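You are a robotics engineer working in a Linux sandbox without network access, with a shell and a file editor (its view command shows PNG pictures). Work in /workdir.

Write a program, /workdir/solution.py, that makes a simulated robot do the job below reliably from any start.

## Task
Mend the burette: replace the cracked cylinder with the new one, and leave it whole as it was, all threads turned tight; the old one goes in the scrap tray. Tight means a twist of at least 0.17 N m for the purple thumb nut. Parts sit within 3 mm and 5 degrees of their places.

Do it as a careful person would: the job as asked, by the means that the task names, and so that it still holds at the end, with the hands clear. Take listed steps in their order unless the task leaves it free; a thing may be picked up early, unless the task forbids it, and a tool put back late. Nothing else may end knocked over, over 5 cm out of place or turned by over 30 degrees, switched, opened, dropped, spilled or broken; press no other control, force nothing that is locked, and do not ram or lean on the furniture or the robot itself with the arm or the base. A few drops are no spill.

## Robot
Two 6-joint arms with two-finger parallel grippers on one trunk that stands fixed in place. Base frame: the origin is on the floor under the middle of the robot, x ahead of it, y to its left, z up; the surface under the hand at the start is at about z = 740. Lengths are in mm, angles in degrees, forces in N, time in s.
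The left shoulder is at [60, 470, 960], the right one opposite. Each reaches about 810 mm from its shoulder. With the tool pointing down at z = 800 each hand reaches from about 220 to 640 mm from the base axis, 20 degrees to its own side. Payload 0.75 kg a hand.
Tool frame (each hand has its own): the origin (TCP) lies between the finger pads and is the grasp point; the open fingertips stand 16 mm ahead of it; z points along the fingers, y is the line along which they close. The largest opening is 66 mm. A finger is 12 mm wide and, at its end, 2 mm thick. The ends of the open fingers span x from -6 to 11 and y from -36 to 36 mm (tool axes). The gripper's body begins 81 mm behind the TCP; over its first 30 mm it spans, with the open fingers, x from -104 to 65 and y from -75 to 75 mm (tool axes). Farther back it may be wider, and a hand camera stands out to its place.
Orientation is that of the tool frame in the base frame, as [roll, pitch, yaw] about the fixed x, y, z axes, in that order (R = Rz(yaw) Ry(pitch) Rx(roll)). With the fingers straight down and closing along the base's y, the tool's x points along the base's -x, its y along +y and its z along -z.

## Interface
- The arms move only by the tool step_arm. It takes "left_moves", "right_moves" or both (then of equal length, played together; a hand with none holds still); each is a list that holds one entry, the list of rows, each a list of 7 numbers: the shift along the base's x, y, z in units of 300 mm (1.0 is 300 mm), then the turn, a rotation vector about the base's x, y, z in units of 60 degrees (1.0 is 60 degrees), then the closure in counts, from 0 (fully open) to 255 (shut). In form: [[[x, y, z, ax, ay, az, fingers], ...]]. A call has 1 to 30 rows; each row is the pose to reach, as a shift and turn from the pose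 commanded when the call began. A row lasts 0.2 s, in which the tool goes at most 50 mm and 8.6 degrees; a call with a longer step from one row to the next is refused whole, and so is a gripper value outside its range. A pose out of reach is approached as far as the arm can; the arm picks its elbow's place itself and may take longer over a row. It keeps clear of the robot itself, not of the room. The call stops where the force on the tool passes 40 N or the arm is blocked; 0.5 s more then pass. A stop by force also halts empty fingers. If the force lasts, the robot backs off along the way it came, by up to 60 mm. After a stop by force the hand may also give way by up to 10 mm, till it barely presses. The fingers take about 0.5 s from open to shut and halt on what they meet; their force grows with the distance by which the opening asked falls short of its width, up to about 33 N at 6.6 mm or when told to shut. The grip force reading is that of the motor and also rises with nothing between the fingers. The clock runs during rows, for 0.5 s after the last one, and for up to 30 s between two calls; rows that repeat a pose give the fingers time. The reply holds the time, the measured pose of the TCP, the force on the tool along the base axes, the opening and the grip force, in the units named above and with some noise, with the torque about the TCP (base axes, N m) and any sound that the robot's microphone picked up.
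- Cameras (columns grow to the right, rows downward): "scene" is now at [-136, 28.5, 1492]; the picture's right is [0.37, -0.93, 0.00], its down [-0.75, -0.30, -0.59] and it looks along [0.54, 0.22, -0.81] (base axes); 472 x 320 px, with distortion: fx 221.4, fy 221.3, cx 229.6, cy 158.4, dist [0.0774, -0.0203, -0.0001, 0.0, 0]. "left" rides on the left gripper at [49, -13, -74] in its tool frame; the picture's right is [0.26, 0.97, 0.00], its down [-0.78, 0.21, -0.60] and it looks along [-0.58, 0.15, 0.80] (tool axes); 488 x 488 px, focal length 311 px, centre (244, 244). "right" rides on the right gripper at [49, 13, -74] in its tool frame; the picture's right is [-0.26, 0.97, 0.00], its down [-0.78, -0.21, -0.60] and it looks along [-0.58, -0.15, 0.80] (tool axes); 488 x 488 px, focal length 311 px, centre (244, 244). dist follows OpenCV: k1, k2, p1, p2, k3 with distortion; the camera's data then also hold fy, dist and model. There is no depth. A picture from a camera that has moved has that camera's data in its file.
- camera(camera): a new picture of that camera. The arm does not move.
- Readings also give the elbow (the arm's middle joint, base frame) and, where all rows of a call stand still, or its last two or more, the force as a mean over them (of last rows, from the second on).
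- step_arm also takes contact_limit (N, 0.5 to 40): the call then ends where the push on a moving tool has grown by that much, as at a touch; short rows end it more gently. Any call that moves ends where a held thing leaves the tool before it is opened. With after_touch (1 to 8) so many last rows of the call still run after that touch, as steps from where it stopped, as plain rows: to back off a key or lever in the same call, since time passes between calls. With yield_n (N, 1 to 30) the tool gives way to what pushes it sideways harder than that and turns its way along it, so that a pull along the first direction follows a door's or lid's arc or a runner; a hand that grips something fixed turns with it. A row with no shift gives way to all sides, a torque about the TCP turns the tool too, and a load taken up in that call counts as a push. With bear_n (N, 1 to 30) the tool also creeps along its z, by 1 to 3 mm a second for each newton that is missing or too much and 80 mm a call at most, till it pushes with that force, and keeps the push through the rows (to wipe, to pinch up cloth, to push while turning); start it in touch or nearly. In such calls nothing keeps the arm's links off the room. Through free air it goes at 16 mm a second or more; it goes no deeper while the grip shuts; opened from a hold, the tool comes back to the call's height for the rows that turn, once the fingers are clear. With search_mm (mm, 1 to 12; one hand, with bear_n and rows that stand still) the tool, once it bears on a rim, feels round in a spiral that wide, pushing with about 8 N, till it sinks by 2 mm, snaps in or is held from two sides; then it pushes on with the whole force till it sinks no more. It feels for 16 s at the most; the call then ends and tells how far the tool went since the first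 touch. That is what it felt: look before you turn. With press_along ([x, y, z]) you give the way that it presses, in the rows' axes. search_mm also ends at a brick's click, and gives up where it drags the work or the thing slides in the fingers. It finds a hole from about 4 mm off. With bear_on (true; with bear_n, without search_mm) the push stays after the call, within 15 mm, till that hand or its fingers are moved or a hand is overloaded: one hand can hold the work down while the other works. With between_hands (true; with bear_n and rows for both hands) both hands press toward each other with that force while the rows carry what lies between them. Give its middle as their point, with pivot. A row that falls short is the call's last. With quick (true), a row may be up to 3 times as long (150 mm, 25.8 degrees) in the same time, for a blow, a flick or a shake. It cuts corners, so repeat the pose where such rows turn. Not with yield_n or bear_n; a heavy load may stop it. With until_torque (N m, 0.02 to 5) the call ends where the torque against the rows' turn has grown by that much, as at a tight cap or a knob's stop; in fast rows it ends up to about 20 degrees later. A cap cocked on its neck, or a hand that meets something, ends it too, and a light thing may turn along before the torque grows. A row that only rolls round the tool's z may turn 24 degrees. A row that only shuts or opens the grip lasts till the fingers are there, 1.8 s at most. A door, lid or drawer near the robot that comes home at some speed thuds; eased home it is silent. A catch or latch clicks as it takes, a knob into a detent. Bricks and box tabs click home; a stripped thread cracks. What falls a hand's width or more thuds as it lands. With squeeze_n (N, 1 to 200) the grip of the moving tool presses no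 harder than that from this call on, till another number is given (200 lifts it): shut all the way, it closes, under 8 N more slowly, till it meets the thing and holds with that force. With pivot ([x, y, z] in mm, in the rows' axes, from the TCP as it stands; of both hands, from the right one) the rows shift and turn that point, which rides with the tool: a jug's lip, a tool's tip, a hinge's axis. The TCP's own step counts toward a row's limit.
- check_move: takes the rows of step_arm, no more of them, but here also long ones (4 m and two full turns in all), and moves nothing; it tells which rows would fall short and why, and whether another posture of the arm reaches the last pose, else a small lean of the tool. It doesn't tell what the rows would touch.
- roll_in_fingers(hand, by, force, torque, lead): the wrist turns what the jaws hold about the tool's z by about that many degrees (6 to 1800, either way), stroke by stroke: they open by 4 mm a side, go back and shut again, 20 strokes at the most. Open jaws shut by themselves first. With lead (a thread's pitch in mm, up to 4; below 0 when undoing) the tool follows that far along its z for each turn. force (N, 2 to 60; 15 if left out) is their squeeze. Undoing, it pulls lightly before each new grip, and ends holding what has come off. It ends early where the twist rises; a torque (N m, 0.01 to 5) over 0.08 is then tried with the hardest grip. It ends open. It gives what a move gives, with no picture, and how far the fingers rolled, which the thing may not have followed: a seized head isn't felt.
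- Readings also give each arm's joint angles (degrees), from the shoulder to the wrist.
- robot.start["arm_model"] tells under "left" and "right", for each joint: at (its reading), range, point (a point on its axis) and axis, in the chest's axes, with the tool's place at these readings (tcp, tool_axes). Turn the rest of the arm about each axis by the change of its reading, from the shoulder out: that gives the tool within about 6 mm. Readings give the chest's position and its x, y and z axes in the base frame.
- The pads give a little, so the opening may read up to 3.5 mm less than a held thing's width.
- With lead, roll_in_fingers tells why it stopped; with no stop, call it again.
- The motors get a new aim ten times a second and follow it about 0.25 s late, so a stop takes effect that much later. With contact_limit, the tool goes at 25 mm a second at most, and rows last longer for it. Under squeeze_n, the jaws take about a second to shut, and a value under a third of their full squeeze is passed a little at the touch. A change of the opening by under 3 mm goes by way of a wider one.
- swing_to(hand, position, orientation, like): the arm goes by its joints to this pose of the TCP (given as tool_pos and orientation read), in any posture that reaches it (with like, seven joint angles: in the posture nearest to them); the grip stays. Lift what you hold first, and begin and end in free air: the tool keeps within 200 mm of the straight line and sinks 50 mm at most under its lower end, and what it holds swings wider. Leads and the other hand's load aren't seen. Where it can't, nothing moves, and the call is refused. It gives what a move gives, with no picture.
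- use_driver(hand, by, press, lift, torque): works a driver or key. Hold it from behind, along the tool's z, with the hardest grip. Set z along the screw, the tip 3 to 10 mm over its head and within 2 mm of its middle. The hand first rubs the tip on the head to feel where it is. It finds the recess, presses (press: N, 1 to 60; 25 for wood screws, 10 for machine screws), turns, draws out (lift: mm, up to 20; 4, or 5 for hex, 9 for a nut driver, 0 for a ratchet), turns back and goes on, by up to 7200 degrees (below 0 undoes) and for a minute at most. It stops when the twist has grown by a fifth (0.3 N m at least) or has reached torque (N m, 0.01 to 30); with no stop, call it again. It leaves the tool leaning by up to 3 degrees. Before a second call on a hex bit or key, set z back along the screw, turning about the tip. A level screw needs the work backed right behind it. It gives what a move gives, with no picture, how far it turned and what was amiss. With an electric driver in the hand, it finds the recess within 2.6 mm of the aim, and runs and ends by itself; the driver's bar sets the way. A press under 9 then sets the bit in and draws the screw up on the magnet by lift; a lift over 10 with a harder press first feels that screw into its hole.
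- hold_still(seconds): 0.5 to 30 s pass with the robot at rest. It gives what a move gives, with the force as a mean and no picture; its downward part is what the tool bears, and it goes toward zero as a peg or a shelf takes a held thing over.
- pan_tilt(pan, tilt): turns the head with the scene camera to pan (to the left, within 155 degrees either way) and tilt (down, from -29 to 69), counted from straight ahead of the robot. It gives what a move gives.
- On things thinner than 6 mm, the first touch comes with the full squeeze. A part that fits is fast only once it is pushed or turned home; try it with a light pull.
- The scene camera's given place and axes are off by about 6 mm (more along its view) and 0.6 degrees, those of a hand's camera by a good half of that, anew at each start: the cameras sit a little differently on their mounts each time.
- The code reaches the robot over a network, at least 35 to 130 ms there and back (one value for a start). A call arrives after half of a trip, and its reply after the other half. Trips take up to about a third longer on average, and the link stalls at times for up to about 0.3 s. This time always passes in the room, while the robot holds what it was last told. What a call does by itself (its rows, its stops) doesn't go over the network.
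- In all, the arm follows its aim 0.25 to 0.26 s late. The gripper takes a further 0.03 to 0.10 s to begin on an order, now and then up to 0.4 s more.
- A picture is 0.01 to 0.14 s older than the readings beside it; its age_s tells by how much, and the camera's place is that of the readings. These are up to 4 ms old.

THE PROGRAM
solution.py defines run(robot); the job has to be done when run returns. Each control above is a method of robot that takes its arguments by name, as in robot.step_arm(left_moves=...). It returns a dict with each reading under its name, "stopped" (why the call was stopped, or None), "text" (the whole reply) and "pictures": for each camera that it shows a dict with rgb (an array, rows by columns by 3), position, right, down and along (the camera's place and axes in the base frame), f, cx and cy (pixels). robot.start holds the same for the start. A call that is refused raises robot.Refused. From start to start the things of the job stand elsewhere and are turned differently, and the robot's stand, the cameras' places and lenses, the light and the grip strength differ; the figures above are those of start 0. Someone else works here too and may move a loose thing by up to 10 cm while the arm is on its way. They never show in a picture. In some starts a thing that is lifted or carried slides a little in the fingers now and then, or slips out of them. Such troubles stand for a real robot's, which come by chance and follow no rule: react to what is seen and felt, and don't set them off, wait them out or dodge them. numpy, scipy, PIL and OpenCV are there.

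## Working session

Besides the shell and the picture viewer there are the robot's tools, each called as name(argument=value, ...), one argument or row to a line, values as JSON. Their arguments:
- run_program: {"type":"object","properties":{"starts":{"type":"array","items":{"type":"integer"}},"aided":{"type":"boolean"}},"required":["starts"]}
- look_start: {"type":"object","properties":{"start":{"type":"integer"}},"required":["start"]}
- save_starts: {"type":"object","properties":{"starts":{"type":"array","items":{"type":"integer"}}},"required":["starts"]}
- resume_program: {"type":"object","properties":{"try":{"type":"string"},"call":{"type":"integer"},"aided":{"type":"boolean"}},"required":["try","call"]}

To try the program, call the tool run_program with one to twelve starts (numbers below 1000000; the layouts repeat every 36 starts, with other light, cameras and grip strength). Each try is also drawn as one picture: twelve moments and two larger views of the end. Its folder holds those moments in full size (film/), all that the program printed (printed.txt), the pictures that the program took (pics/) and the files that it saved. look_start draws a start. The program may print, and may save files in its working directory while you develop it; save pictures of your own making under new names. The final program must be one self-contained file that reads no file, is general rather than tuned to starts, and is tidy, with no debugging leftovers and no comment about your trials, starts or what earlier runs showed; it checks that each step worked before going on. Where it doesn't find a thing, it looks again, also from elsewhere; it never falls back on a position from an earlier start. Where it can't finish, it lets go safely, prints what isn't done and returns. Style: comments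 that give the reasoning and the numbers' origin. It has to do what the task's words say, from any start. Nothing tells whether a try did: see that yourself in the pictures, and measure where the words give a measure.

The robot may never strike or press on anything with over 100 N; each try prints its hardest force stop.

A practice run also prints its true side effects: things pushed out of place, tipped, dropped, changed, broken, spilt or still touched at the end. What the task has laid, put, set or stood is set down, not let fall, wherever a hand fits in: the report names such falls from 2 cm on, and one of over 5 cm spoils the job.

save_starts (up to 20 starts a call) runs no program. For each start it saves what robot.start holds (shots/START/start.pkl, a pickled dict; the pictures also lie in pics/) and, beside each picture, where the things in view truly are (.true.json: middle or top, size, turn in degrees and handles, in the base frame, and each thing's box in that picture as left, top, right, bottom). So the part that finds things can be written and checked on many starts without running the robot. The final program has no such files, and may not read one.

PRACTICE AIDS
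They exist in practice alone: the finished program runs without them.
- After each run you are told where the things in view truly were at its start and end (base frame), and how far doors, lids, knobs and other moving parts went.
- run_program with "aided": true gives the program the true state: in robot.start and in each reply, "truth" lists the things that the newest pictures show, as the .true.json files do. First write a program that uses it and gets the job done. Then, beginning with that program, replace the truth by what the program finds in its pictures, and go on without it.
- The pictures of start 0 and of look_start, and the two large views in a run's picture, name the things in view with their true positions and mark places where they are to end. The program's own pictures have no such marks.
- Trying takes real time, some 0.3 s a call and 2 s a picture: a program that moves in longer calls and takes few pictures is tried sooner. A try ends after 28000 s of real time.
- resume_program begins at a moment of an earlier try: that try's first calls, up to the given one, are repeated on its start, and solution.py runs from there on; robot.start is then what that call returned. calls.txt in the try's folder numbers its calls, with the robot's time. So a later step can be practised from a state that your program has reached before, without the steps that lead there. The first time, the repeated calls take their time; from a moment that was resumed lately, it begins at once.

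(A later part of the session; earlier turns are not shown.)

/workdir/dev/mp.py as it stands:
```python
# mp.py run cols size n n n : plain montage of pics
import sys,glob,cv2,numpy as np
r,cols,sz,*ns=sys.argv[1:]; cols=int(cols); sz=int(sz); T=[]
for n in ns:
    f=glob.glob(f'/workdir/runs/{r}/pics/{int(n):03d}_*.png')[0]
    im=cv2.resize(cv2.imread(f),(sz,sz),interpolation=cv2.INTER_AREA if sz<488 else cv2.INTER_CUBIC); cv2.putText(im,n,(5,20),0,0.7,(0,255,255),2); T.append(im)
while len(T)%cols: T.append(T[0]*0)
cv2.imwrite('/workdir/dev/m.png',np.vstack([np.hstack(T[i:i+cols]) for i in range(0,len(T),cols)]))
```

View /workdir/dev/m1.png

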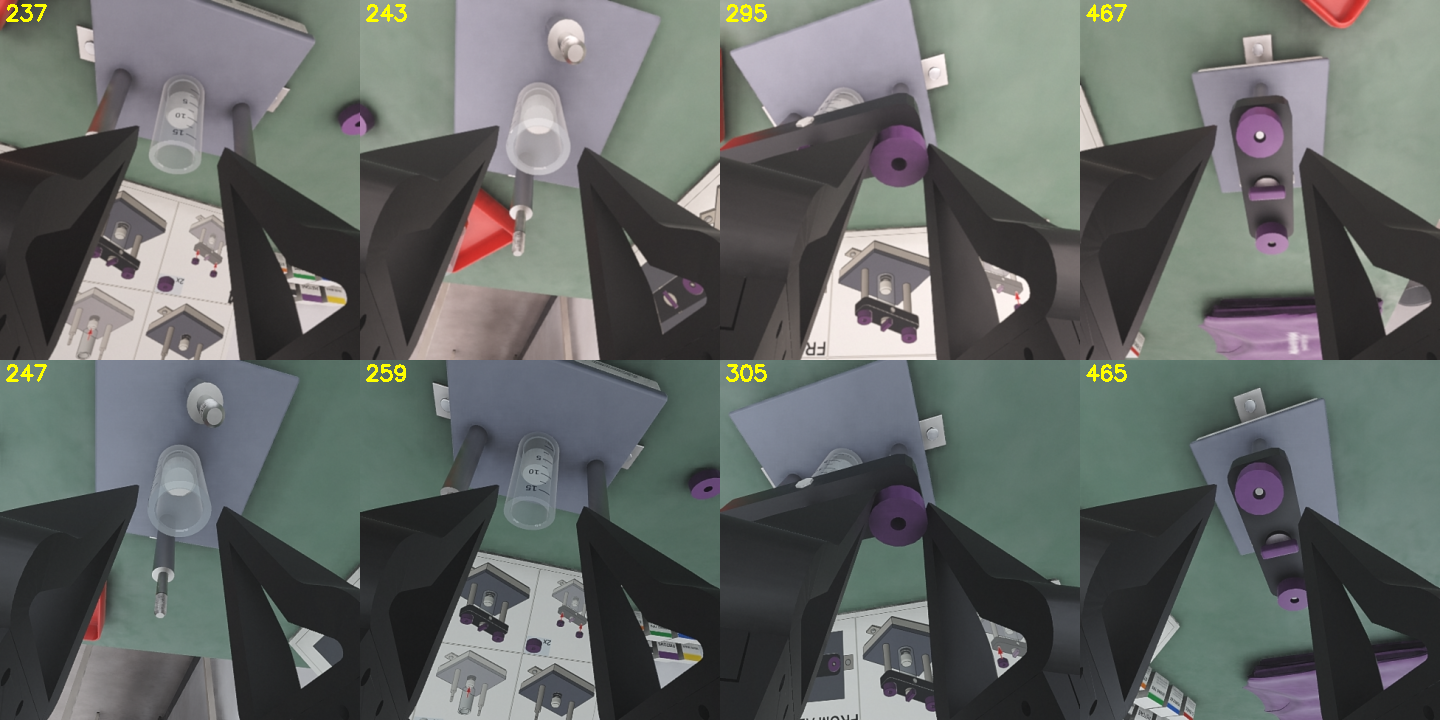

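View /workdir/dev/m.png

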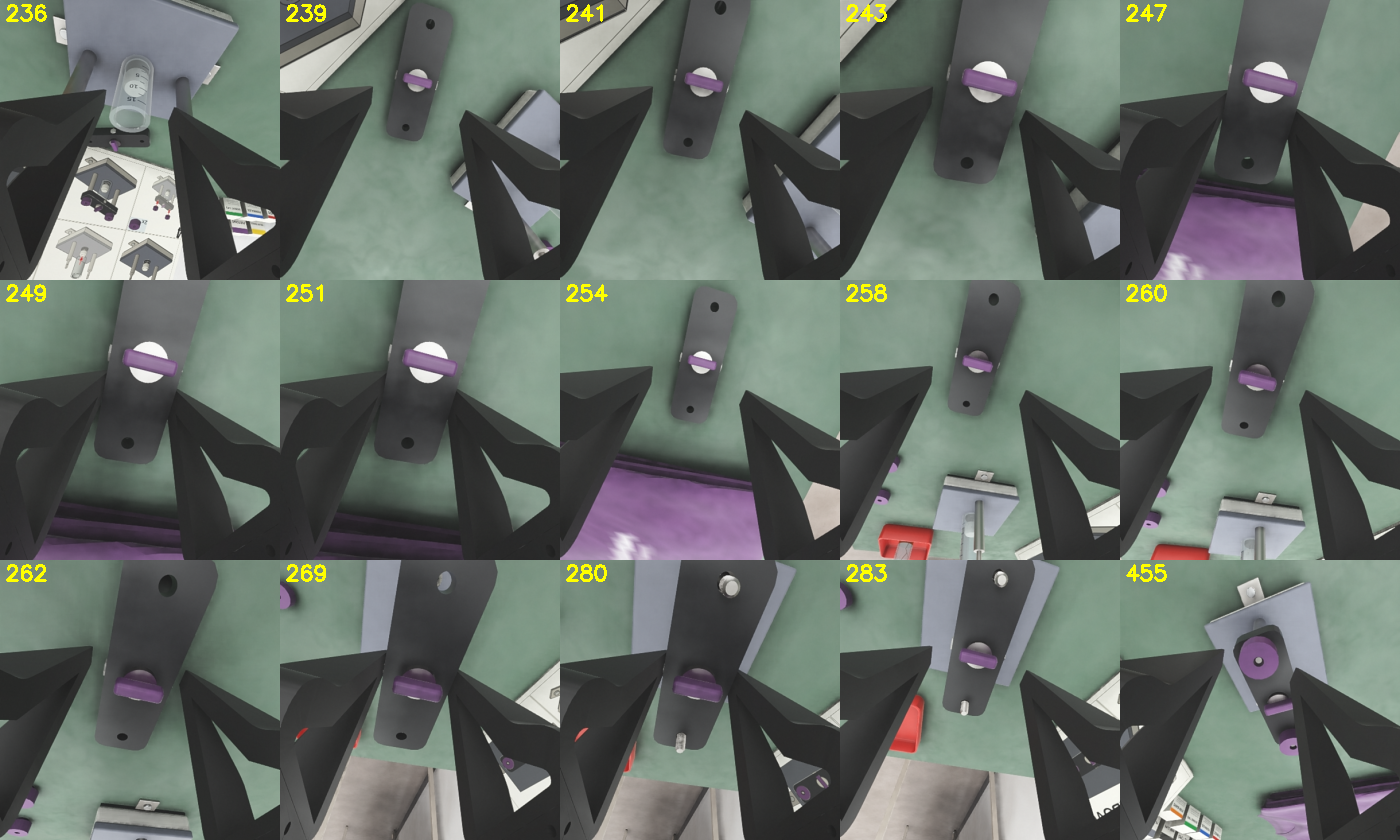

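```bash
cd /workdir; python3 dev/mp.py 059_start9005 4 300 130 132 135 139 144 148 150 152
```

```text
(no output)
```

View /workdir/dev/m.png

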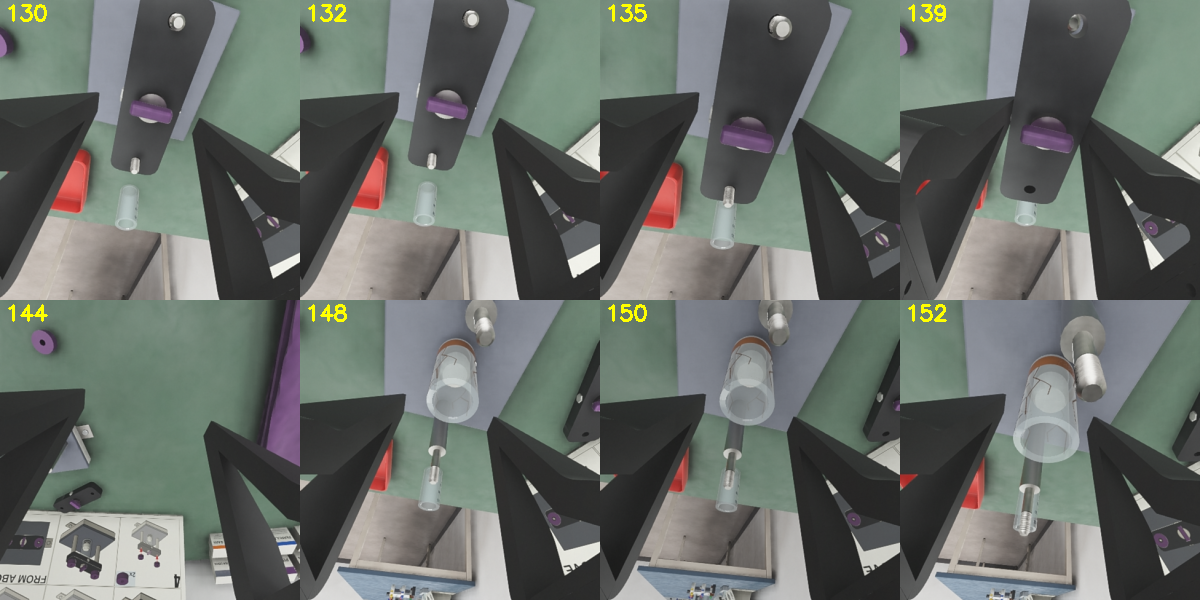

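run_program(
  starts=[9018,9020,9021,9023,9024,9026,9027,9029,9030,9032,9033,9035],
)

```text
start 9018: the program ran to its end; ended at 660 s after 387 calls; force stops 0; side effects: none; picture: runs/060_start9018/film.png
truly, at the start (base frame, mm): new cylinder middle [325.0, 230.0, 770.0], turned 43.0 degrees; valve head middle [500.0, 170.0, 841.0], turned -90.0 degrees; purple thumb nut middle [500.0, 214.0, 850.0], turned -90.0 degrees; purple thumb nut middle [500.0, 126.0, 850.0], turned -90.0 degrees; cracked cylinder middle [500.0, 170.0, 798.0], turned -90.0 degrees; scrap top [447.0, 35.0, 744.0], turned 143.0 degrees; scrap tray middle [447.0, 35.0, 754.0], turned 143.0 degrees; burette leaflet middle [714.0, 116.0, 873.0], turned -80.0 degrees
truly, at the end (base frame, mm): new cylinder middle [500.0, 169.0, 798.0], turned -90.0 degrees; valve head middle [499.0, 170.0, 841.0], turned -90.0 degrees; purple thumb nut middle [500.0, 214.0, 850.0], turned 99.0 degrees; purple thumb nut middle [500.0, 126.0, 850.0], turned 85.0 degrees; cracked cylinder middle [447.0, 33.0, 774.0], turned -52.0 degrees; scrap top [447.0, 35.0, 744.0], turned 143.0 degrees; folded purple works t-shirt middle [507.0, 655.0, 769.0], turned -89.0 degrees; folded purple works t-shirt middle [502.0, 657.0, 749.0], turned -91.0 degrees
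The burette is mended.

start 9020: the program ran to its end; ended at 653 s after 389 calls; force stops 0; side effects: none; picture: runs/060_start9020/film.png
truly, at the start (base frame, mm): new cylinder middle [444.0, -88.0, 770.0], turned -92.0 degrees; valve head middle [450.0, 120.0, 841.0], turned -90.0 degrees; purple thumb nut middle [450.0, 164.0, 850.0], turned -90.0 degrees; purple thumb nut middle [450.0, 76.0, 850.0], turned -90.0 degrees; cracked cylinder middle [450.0, 120.0, 798.0], turned -90.0 degrees; scrap top [350.0, -60.0, 744.0], turned -90.0 degrees; scrap tray middle [350.0, -60.0, 754.0], turned -90.0 degrees; burette leaflet middle [621.0, 206.0, 873.0], turned -91.0 degrees
truly, at the end (base frame, mm): new cylinder middle [450.0, 120.0, 798.0], turned -89.0 degrees; valve head middle [450.0, 119.0, 841.0], turned -90.0 degrees; purple thumb nut middle [450.0, 164.0, 850.0], turned 104.0 degrees; purple thumb nut middle [450.0, 76.0, 850.0], turned 74.0 degrees; cracked cylinder middle [350.0, -62.0, 774.0], turned -59.0 degrees; scrap top [350.0, -60.0, 744.0], turned -90.0 degrees; folded purple works t-shirt middle [457.0, 605.0, 769.0], turned -89.0 degrees; folded purple works t-shirt middle [452.0, 607.0, 749.0], turned -91.0 degrees; burette leaflet middle [621.0, 206.0, 873.0], turned -91.0 degrees
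The burette is mended.

start 9021: the program ran to its end; ended at 640 s after 390 calls; force stops 0; side effects: none; picture: runs/060_start9021/film.png
truly, at the start (base frame, mm): new cylinder middle [543.0, 304.0, 770.0], turned 32.0 degrees; valve head middle [450.0, 170.0, 841.0], turned -90.0 degrees; purple thumb nut middle [450.0, 214.0, 850.0], turned -90.0 degrees; purple thumb nut middle [450.0, 126.0, 850.0], turned -90.0 degrees; cracked cylinder middle [450.0, 170.0, 798.0], turned -90.0 degrees; scrap top [528.0, -53.0, 744.0], turned -109.0 degrees; scrap tray middle [528.0, -53.0, 754.0], turned -109.0 degrees
truly, at the end (base frame, mm): new cylinder middle [450.0, 170.0, 798.0], turned -88.0 degrees; valve head middle [450.0, 170.0, 841.0], turned -90.0 degrees; purple thumb nut middle [450.0, 214.0, 850.0], turned 83.0 degrees; purple thumb nut middle [450.0, 126.0, 850.0], turned 87.0 degrees; cracked cylinder middle [527.0, -54.0, 774.0], turned -46.0 degrees; scrap top [528.0, -53.0, 744.0], turned -109.0 degrees; folded purple works t-shirt middle [457.0, 655.0, 769.0], turned -89.0 degrees; folded purple works t-shirt middle [452.0, 657.0, 749.0], turned -91.0 degrees
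The burette is mended.

start 9023: the program ran to its end; ended at 701 s after 444 calls; force stops 0; side effects: none; picture: runs/060_start9023/film.png
truly, at the start (base frame, mm): new cylinder middle [571.0, -27.0, 770.0], turned 114.0 degrees; valve head middle [450.0, 170.0, 841.0], turned -90.0 degrees; purple thumb nut middle [450.0, 214.0, 850.0], turned -90.0 degrees; purple thumb nut middle [450.0, 126.0, 850.0], turned -90.0 degrees; cracked cylinder middle [450.0, 170.0, 798.0], turned -90.0 degrees; scrap top [461.0, -20.0, 744.0], turned -116.0 degrees; scrap tray middle [461.0, -20.0, 754.0], turned -116.0 degrees; folded purple works t-shirt middle [457.0, 655.0, 769.0], turned -89.0 degrees
truly, at the end (base frame, mm): new cylinder middle [450.0, 170.0, 798.0], turned -91.0 degrees; valve head middle [450.0, 170.0, 841.0], turned -91.0 degrees; purple thumb nut middle [450.0, 214.0, 850.0], turned 91.0 degrees; purple thumb nut middle [450.0, 126.0, 850.0], turned 69.0 degrees; cracked cylinder middle [462.0, -21.0, 774.0], turned -44.0 degrees; scrap top [461.0, -20.0, 744.0], turned -116.0 degrees; folded purple works t-shirt middle [457.0, 655.0, 769.0], turned -89.0 degrees; folded purple works t-shirt middle [452.0, 657.0, 749.0], turned -91.0 degrees
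The burette is mended.

start 9024: the program ran to its end; ended at 737 s after 435 calls; force stops 0; side effects: none; picture: runs/060_start9024/film.png
truly, at the start (base frame, mm): new cylinder middle [453.0, -116.0, 770.0], turned 58.0 degrees; valve head middle [450.0, 120.0, 841.0], turned -90.0 degrees; purple thumb nut middle [450.0, 164.0, 850.0], turned -90.0 degrees; purple thumb nut middle [450.0, 76.0, 850.0], turned -90.0 degrees; cracked cylinder middle [450.0, 120.0, 798.0], turned -90.0 degrees; scrap top [350.0, -60.0, 744.0], turned -90.0 degrees; scrap tray middle [350.0, -60.0, 754.0], turned -90.0 degrees; folded purple works t-shirt middle [457.0, 605.0, 769.0], turned -89.0 degrees; folded purple works t-shirt middle [452.0, 607.0, 749.0], turned -91.0 degrees; burette leaflet middle [724.0, 90.0, 873.0], turned -82.0 degrees
truly, at the end (base frame, mm): new cylinder middle [450.0, 120.0, 798.0], turned -91.0 degrees; valve head middle [450.0, 120.0, 841.0], turned -90.0 degrees; purple thumb nut middle [450.0, 164.0, 850.0], turned 73.0 degrees; purple thumb nut middle [450.0, 76.0, 850.0], turned 89.0 degrees; cracked cylinder middle [350.0, -61.0, 774.0], turned -60.0 degrees; scrap top [350.0, -60.0, 744.0], turned -90.0 degrees; folded purple works t-shirt middle [457.0, 605.0, 769.0], turned -89.0 degrees; folded purple works t-shirt middle [452.0, 607.0, 749.0], turned -91.0 degrees; scrap tray middle [350.0, -60.0, 754.0], turned -90.0 degrees
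The burette is mended.

start 9026: the program ran to its end; ended at 828 s after 493 calls; force stops 0; side effects: none; picture: runs/060_start9026/film.png
truly, at the start (base frame, mm): new cylinder middle [400.0, 142.0, 770.0], turned 99.0 degrees; valve head middle [450.0, 20.0, 841.0], turned -90.0 degrees; purple thumb nut middle [450.0, 64.0, 850.0], turned -90.0 degrees; purple thumb nut middle [450.0, -24.0, 850.0], turned -90.0 degrees; cracked cylinder middle [450.0, 20.0, 798.0], turned -90.0 degrees; scrap top [392.0, -113.0, 744.0], turned 160.0 degrees; scrap tray middle [392.0, -113.0, 754.0], turned 160.0 degrees
truly, at the end (base frame, mm): new cylinder middle [450.0, 19.0, 798.0], turned -89.0 degrees; valve head middle [450.0, 19.0, 841.0], turned -90.0 degrees; purple thumb nut middle [450.0, 64.0, 850.0], turned 74.0 degrees; purple thumb nut middle [450.0, -24.0, 850.0], turned -159.0 degrees; cracked cylinder middle [395.0, -112.0, 774.0], turned -125.0 degrees; scrap top [392.0, -113.0, 744.0], turned 160.0 degrees; folded purple works t-shirt middle [457.0, 505.0, 769.0], turned -89.0 degrees; folded purple works t-shirt middle [452.0, 507.0, 749.0], turned -91.0 degrees; scrap tray middle [392.0, -113.0, 754.0], turned 160.0 degrees
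Trying again: the valve head is not where it was.
The burette is mended.

start 9027: the program ran to its end; ended at 712 s after 432 calls; force stops 0; side effects: none; picture: runs/060_start9027/film.png
truly, at the start (base frame, mm): new cylinder middle [446.0, 13.0, 770.0], turned 139.0 degrees; valve head middle [500.0, 170.0, 841.0], turned -90.0 degrees; purple thumb nut middle [500.0, 214.0, 850.0], turned -90.0 degrees; purple thumb nut middle [500.0, 126.0, 850.0], turned -90.0 degrees; cracked cylinder middle [500.0, 170.0, 798.0], turned -90.0 degrees; scrap top [581.0, -65.0, 744.0], turned 176.0 degrees; scrap tray middle [581.0, -65.0, 754.0], turned 176.0 degrees
truly, at the end (base frame, mm): new cylinder middle [500.0, 169.0, 798.0], turned -92.0 degrees; valve head middle [500.0, 170.0, 841.0], turned -91.0 degrees; purple thumb nut middle [500.0, 214.0, 850.0], turned 105.0 degrees; purple thumb nut middle [500.0, 126.0, 850.0], turned 94.0 degrees; cracked cylinder middle [581.0, -65.0, 774.0], turned -75.0 degrees; scrap top [581.0, -65.0, 744.0], turned 176.0 degrees; folded purple works t-shirt middle [507.0, 655.0, 769.0], turned -89.0 degrees; folded purple works t-shirt middle [502.0, 657.0, 749.0], turned -91.0 degrees
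The burette is mended.

start 9029: the program ran to its end; ended at 637 s after 389 calls; force stops 0; side effects: none; picture: runs/060_start9029/film.png
truly, at the start (base frame, mm): new cylinder middle [515.0, 98.0, 770.0], turned -30.0 degrees; valve head middle [450.0, 220.0, 841.0], turned -90.0 degrees; purple thumb nut middle [450.0, 264.0, 850.0], turned -90.0 degrees; purple thumb nut middle [450.0, 176.0, 850.0], turned -90.0 degrees; cracked cylinder middle [450.0, 220.0, 798.0], turned -90.0 degrees; scrap top [417.0, 34.0, 744.0], turned -2.0 degrees; scrap tray middle [417.0, 34.0, 754.0], turned -2.0 degrees; folded purple works t-shirt middle [457.0, 705.0, 769.0], turned -89.0 degrees; folded purple works t-shirt middle [452.0, 707.0, 749.0], turned -91.0 degrees
truly, at the end (base frame, mm): new cylinder middle [450.0, 220.0, 798.0], turned -90.0 degrees; valve head middle [450.0, 220.0, 841.0], turned -91.0 degrees; purple thumb nut middle [450.0, 264.0, 850.0], turned 92.0 degrees; purple thumb nut middle [450.0, 176.0, 850.0], turned 106.0 degrees; cracked cylinder middle [418.0, 32.0, 774.0], turned -66.0 degrees; scrap top [417.0, 34.0, 744.0], turned -2.0 degrees; folded purple works t-shirt middle [457.0, 705.0, 769.0], turned -89.0 degrees; folded purple works t-shirt middle [452.0, 707.0, 749.0], turned -91.0 degrees
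Trying again: the valve head is not where it was.
The burette is mended.

start 9030: the program ran to its end; ended at 615 s after 381 calls; force stops 0; side effects: none; picture: runs/060_start9030/film.png
truly, at the start (base frame, mm): new cylinder middle [354.0, 121.0, 770.0], turned -40.0 degrees; valve head middle [450.0, 170.0, 841.0], turned -90.0 degrees; purple thumb nut middle [450.0, 214.0, 850.0], turned -90.0 degrees; purple thumb nut middle [450.0, 126.0, 850.0], turned -90.0 degrees; cracked cylinder middle [450.0, 170.0, 798.0], turned -90.0 degrees; scrap top [350.0, -10.0, 744.0], turned -90.0 degrees; scrap tray middle [350.0, -10.0, 754.0], turned -90.0 degrees
truly, at the end (base frame, mm): new cylinder middle [450.0, 170.0, 798.0], turned -90.0 degrees; valve head middle [449.0, 170.0, 841.0], turned -90.0 degrees; purple thumb nut middle [450.0, 214.0, 850.0], turned 101.0 degrees; purple thumb nut middle [450.0, 126.0, 850.0], turned 93.0 degrees; cracked cylinder middle [354.0, -14.0, 774.0], turned -60.0 degrees; scrap top [350.0, -10.0, 744.0], turned -90.0 degrees; folded purple works t-shirt middle [457.0, 655.0, 769.0], turned -89.0 degrees; folded purple works t-shirt middle [452.0, 657.0, 749.0], turned -91.0 degrees
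The burette is mended.

start 9032: the program ran to its end; ended at 650 s after 396 calls; force stops 0; side effects: none; picture: runs/060_start9032/film.png
truly, at the start (base frame, mm): new cylinder middle [558.0, 235.0, 770.0], turned 141.0 degrees; valve head middle [500.0, 120.0, 841.0], turned -90.0 degrees; purple thumb nut middle [500.0, 164.0, 850.0], turned -90.0 degrees; purple thumb nut middle [500.0, 76.0, 850.0], turned -90.0 degrees; cracked cylinder middle [500.0, 120.0, 798.0], turned -90.0 degrees; scrap top [400.0, -60.0, 744.0], turned -90.0 degrees; scrap tray middle [400.0, -60.0, 754.0], turned -90.0 degrees; folded purple works t-shirt middle [507.0, 605.0, 769.0], turned -89.0 degrees; folded purple works t-shirt middle [502.0, 607.0, 749.0], turned -91.0 degrees
truly, at the end (base frame, mm): new cylinder middle [500.0, 120.0, 798.0], turned -91.0 degrees; valve head middle [500.0, 119.0, 841.0], turned -91.0 degrees; purple thumb nut middle [500.0, 164.0, 850.0], turned 97.0 degrees; purple thumb nut middle [500.0, 76.0, 850.0], turned 147.0 degrees; cracked cylinder middle [400.0, -60.0, 774.0], turned -60.0 degrees; scrap top [400.0, -60.0, 744.0], turned -90.0 degrees; folded purple works t-shirt middle [507.0, 605.0, 769.0], turned -89.0 degrees; folded purple works t-shirt middle [502.0, 607.0, 749.0], turned -91.0 degrees
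The burette is mended.

start 9033: the program ran to its end; ended at 850 s after 501 calls; force stops 0; side effects: none; picture: runs/060_start9033/film.png
truly, at the start (base frame, mm): new cylinder middle [500.0, -185.0, 770.0], turned 85.0 degrees; valve head middle [450.0, 20.0, 841.0], turned -90.0 degrees; purple thumb nut middle [450.0, 64.0, 850.0], turned -90.0 degrees; purple thumb nut middle [450.0, -24.0, 850.0], turned -90.0 degrees; cracked cylinder middle [450.0, 20.0, 798.0], turned -90.0 degrees; scrap top [383.0, -129.0, 744.0], turned 76.0 degrees; scrap tray middle [383.0, -129.0, 754.0], turned 76.0 degrees
truly, at the end (base frame, mm): new cylinder middle [449.0, 20.0, 798.0], turned -90.0 degrees; valve head middle [449.0, 20.0, 841.0], turned -90.0 degrees; purple thumb nut middle [450.0, 64.0, 850.0], turned 78.0 degrees; purple thumb nut middle [450.0, -24.0, 850.0], turned -176.0 degrees; cracked cylinder middle [384.0, -129.0, 774.0], turned -119.0 degrees; scrap top [383.0, -129.0, 744.0], turned 76.0 degrees; folded purple works t-shirt middle [457.0, 505.0, 769.0], turned -89.0 degrees; folded purple works t-shirt middle [452.0, 507.0, 749.0], turned -91.0 degrees; scrap tray middle [383.0, -129.0, 754.0], turned 76.0 degrees
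The burette is mended.

start 9035: the program ran to its end; ended at 768 s after 472 calls; force stops 0; side effects: none; picture: runs/060_start9035/film.png
truly, at the start (base frame, mm): new cylinder middle [316.0, -54.0, 770.0], turned -67.0 degrees; valve head middle [450.0, 20.0, 841.0], turned -90.0 degrees; purple thumb nut middle [450.0, 64.0, 850.0], turned -90.0 degrees; purple thumb nut middle [450.0, -24.0, 850.0], turned -90.0 degrees; cracked cylinder middle [450.0, 20.0, 798.0], turned -90.0 degrees; scrap top [350.0, -160.0, 744.0], turned -90.0 degrees; scrap tray middle [350.0, -160.0, 754.0], turned -90.0 degrees; burette leaflet middle [675.0, 26.0, 873.0], turned -69.0 degrees
truly, at the end (base frame, mm): new cylinder middle [450.0, 20.0, 798.0], turned -92.0 degrees; valve head middle [450.0, 20.0, 841.0], turned -90.0 degrees; purple thumb nut middle [450.0, 64.0, 850.0], turned 80.0 degrees; purple thumb nut middle [450.0, -24.0, 850.0], turned -125.0 degrees; cracked cylinder middle [353.0, -157.0, 774.0], turned -120.0 degrees; scrap top [351.0, -159.0, 744.0], turned -90.0 degrees; folded purple works t-shirt middle [457.0, 505.0, 769.0], turned -89.0 degrees; folded purple works t-shirt middle [452.0, 507.0, 749.0], turned -91.0 degrees; scrap tray middle [351.0, -159.0, 754.0], turned -90.0 degrees
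Trying again: the valve head did not come off with the hand.
The burette is mended.
```

```bash
cd /workdir; cmp solution.py runs/060_start9035/solution.py && echo same; N=$(ls runs/060_start9035/pics | grep png | cut -c1-3 | awk '$1+0>=136 && $1+0<=215' | head -28 | sed 's/^0*//' | tr '\n' ' '); echo $N; python3 dev/mp.py 060_start9035 7 220 $N
```

```text
same
136 138 140 144 146 148 151 155 157 164 174 176 183 185 189 192 195 200 202 205 210 212 214
```

View /workdir/dev/m.png

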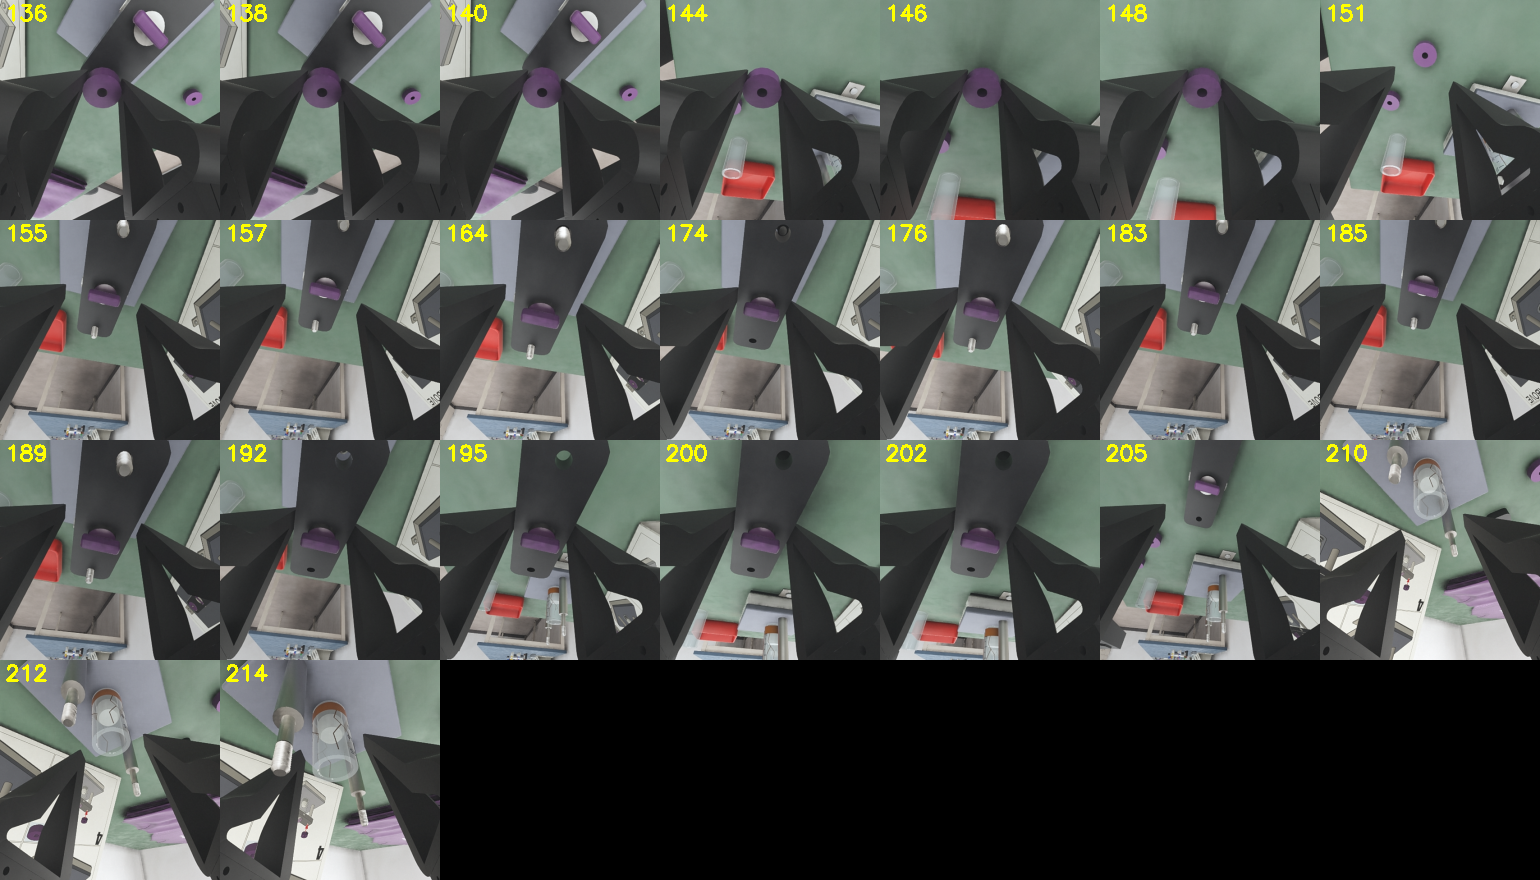

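```bash
cd /workdir; md5sum solution.py runs/0{58,59,60}_start*/solution.py | cut -c1-32 | sort | uniq -c; grep -H -v "^The burette is mended" runs/0{58,59,60}_start*/printed.txt | cut -c1-170; grep -l "^The burette is mended" runs/0{58,59,60}_start*/printed.txt | wc -l; grep -n -E "truth|open\(|pickle|imwrite|#D" solution.py
```

```text
     37 00cfde12c64042d15d0205ebc025e0ba
runs/058_start8011/printed.txt:Trying again: the right thumb nut is not where it was.
runs/058_start8014/printed.txt:Trying again: the left arm was stopped: stopped in row 9 (left hand): the held thing left the tool; the commanded pose is now the measured 
runs/059_start9005/printed.txt:Trying again: the left arm was stopped: stopped in row 9 (left hand): the held thing left the tool; the commanded pose is now the measured 
runs/059_start9010/printed.txt:Trying again: the right thumb nut is not where it was.
runs/060_start9026/printed.txt:Trying again: the valve head is not where it was.
runs/060_start9029/printed.txt:Trying again: the valve head is not where it was.
runs/060_start9035/printed.txt:Trying again: the valve head did not come off with the hand.
36
```

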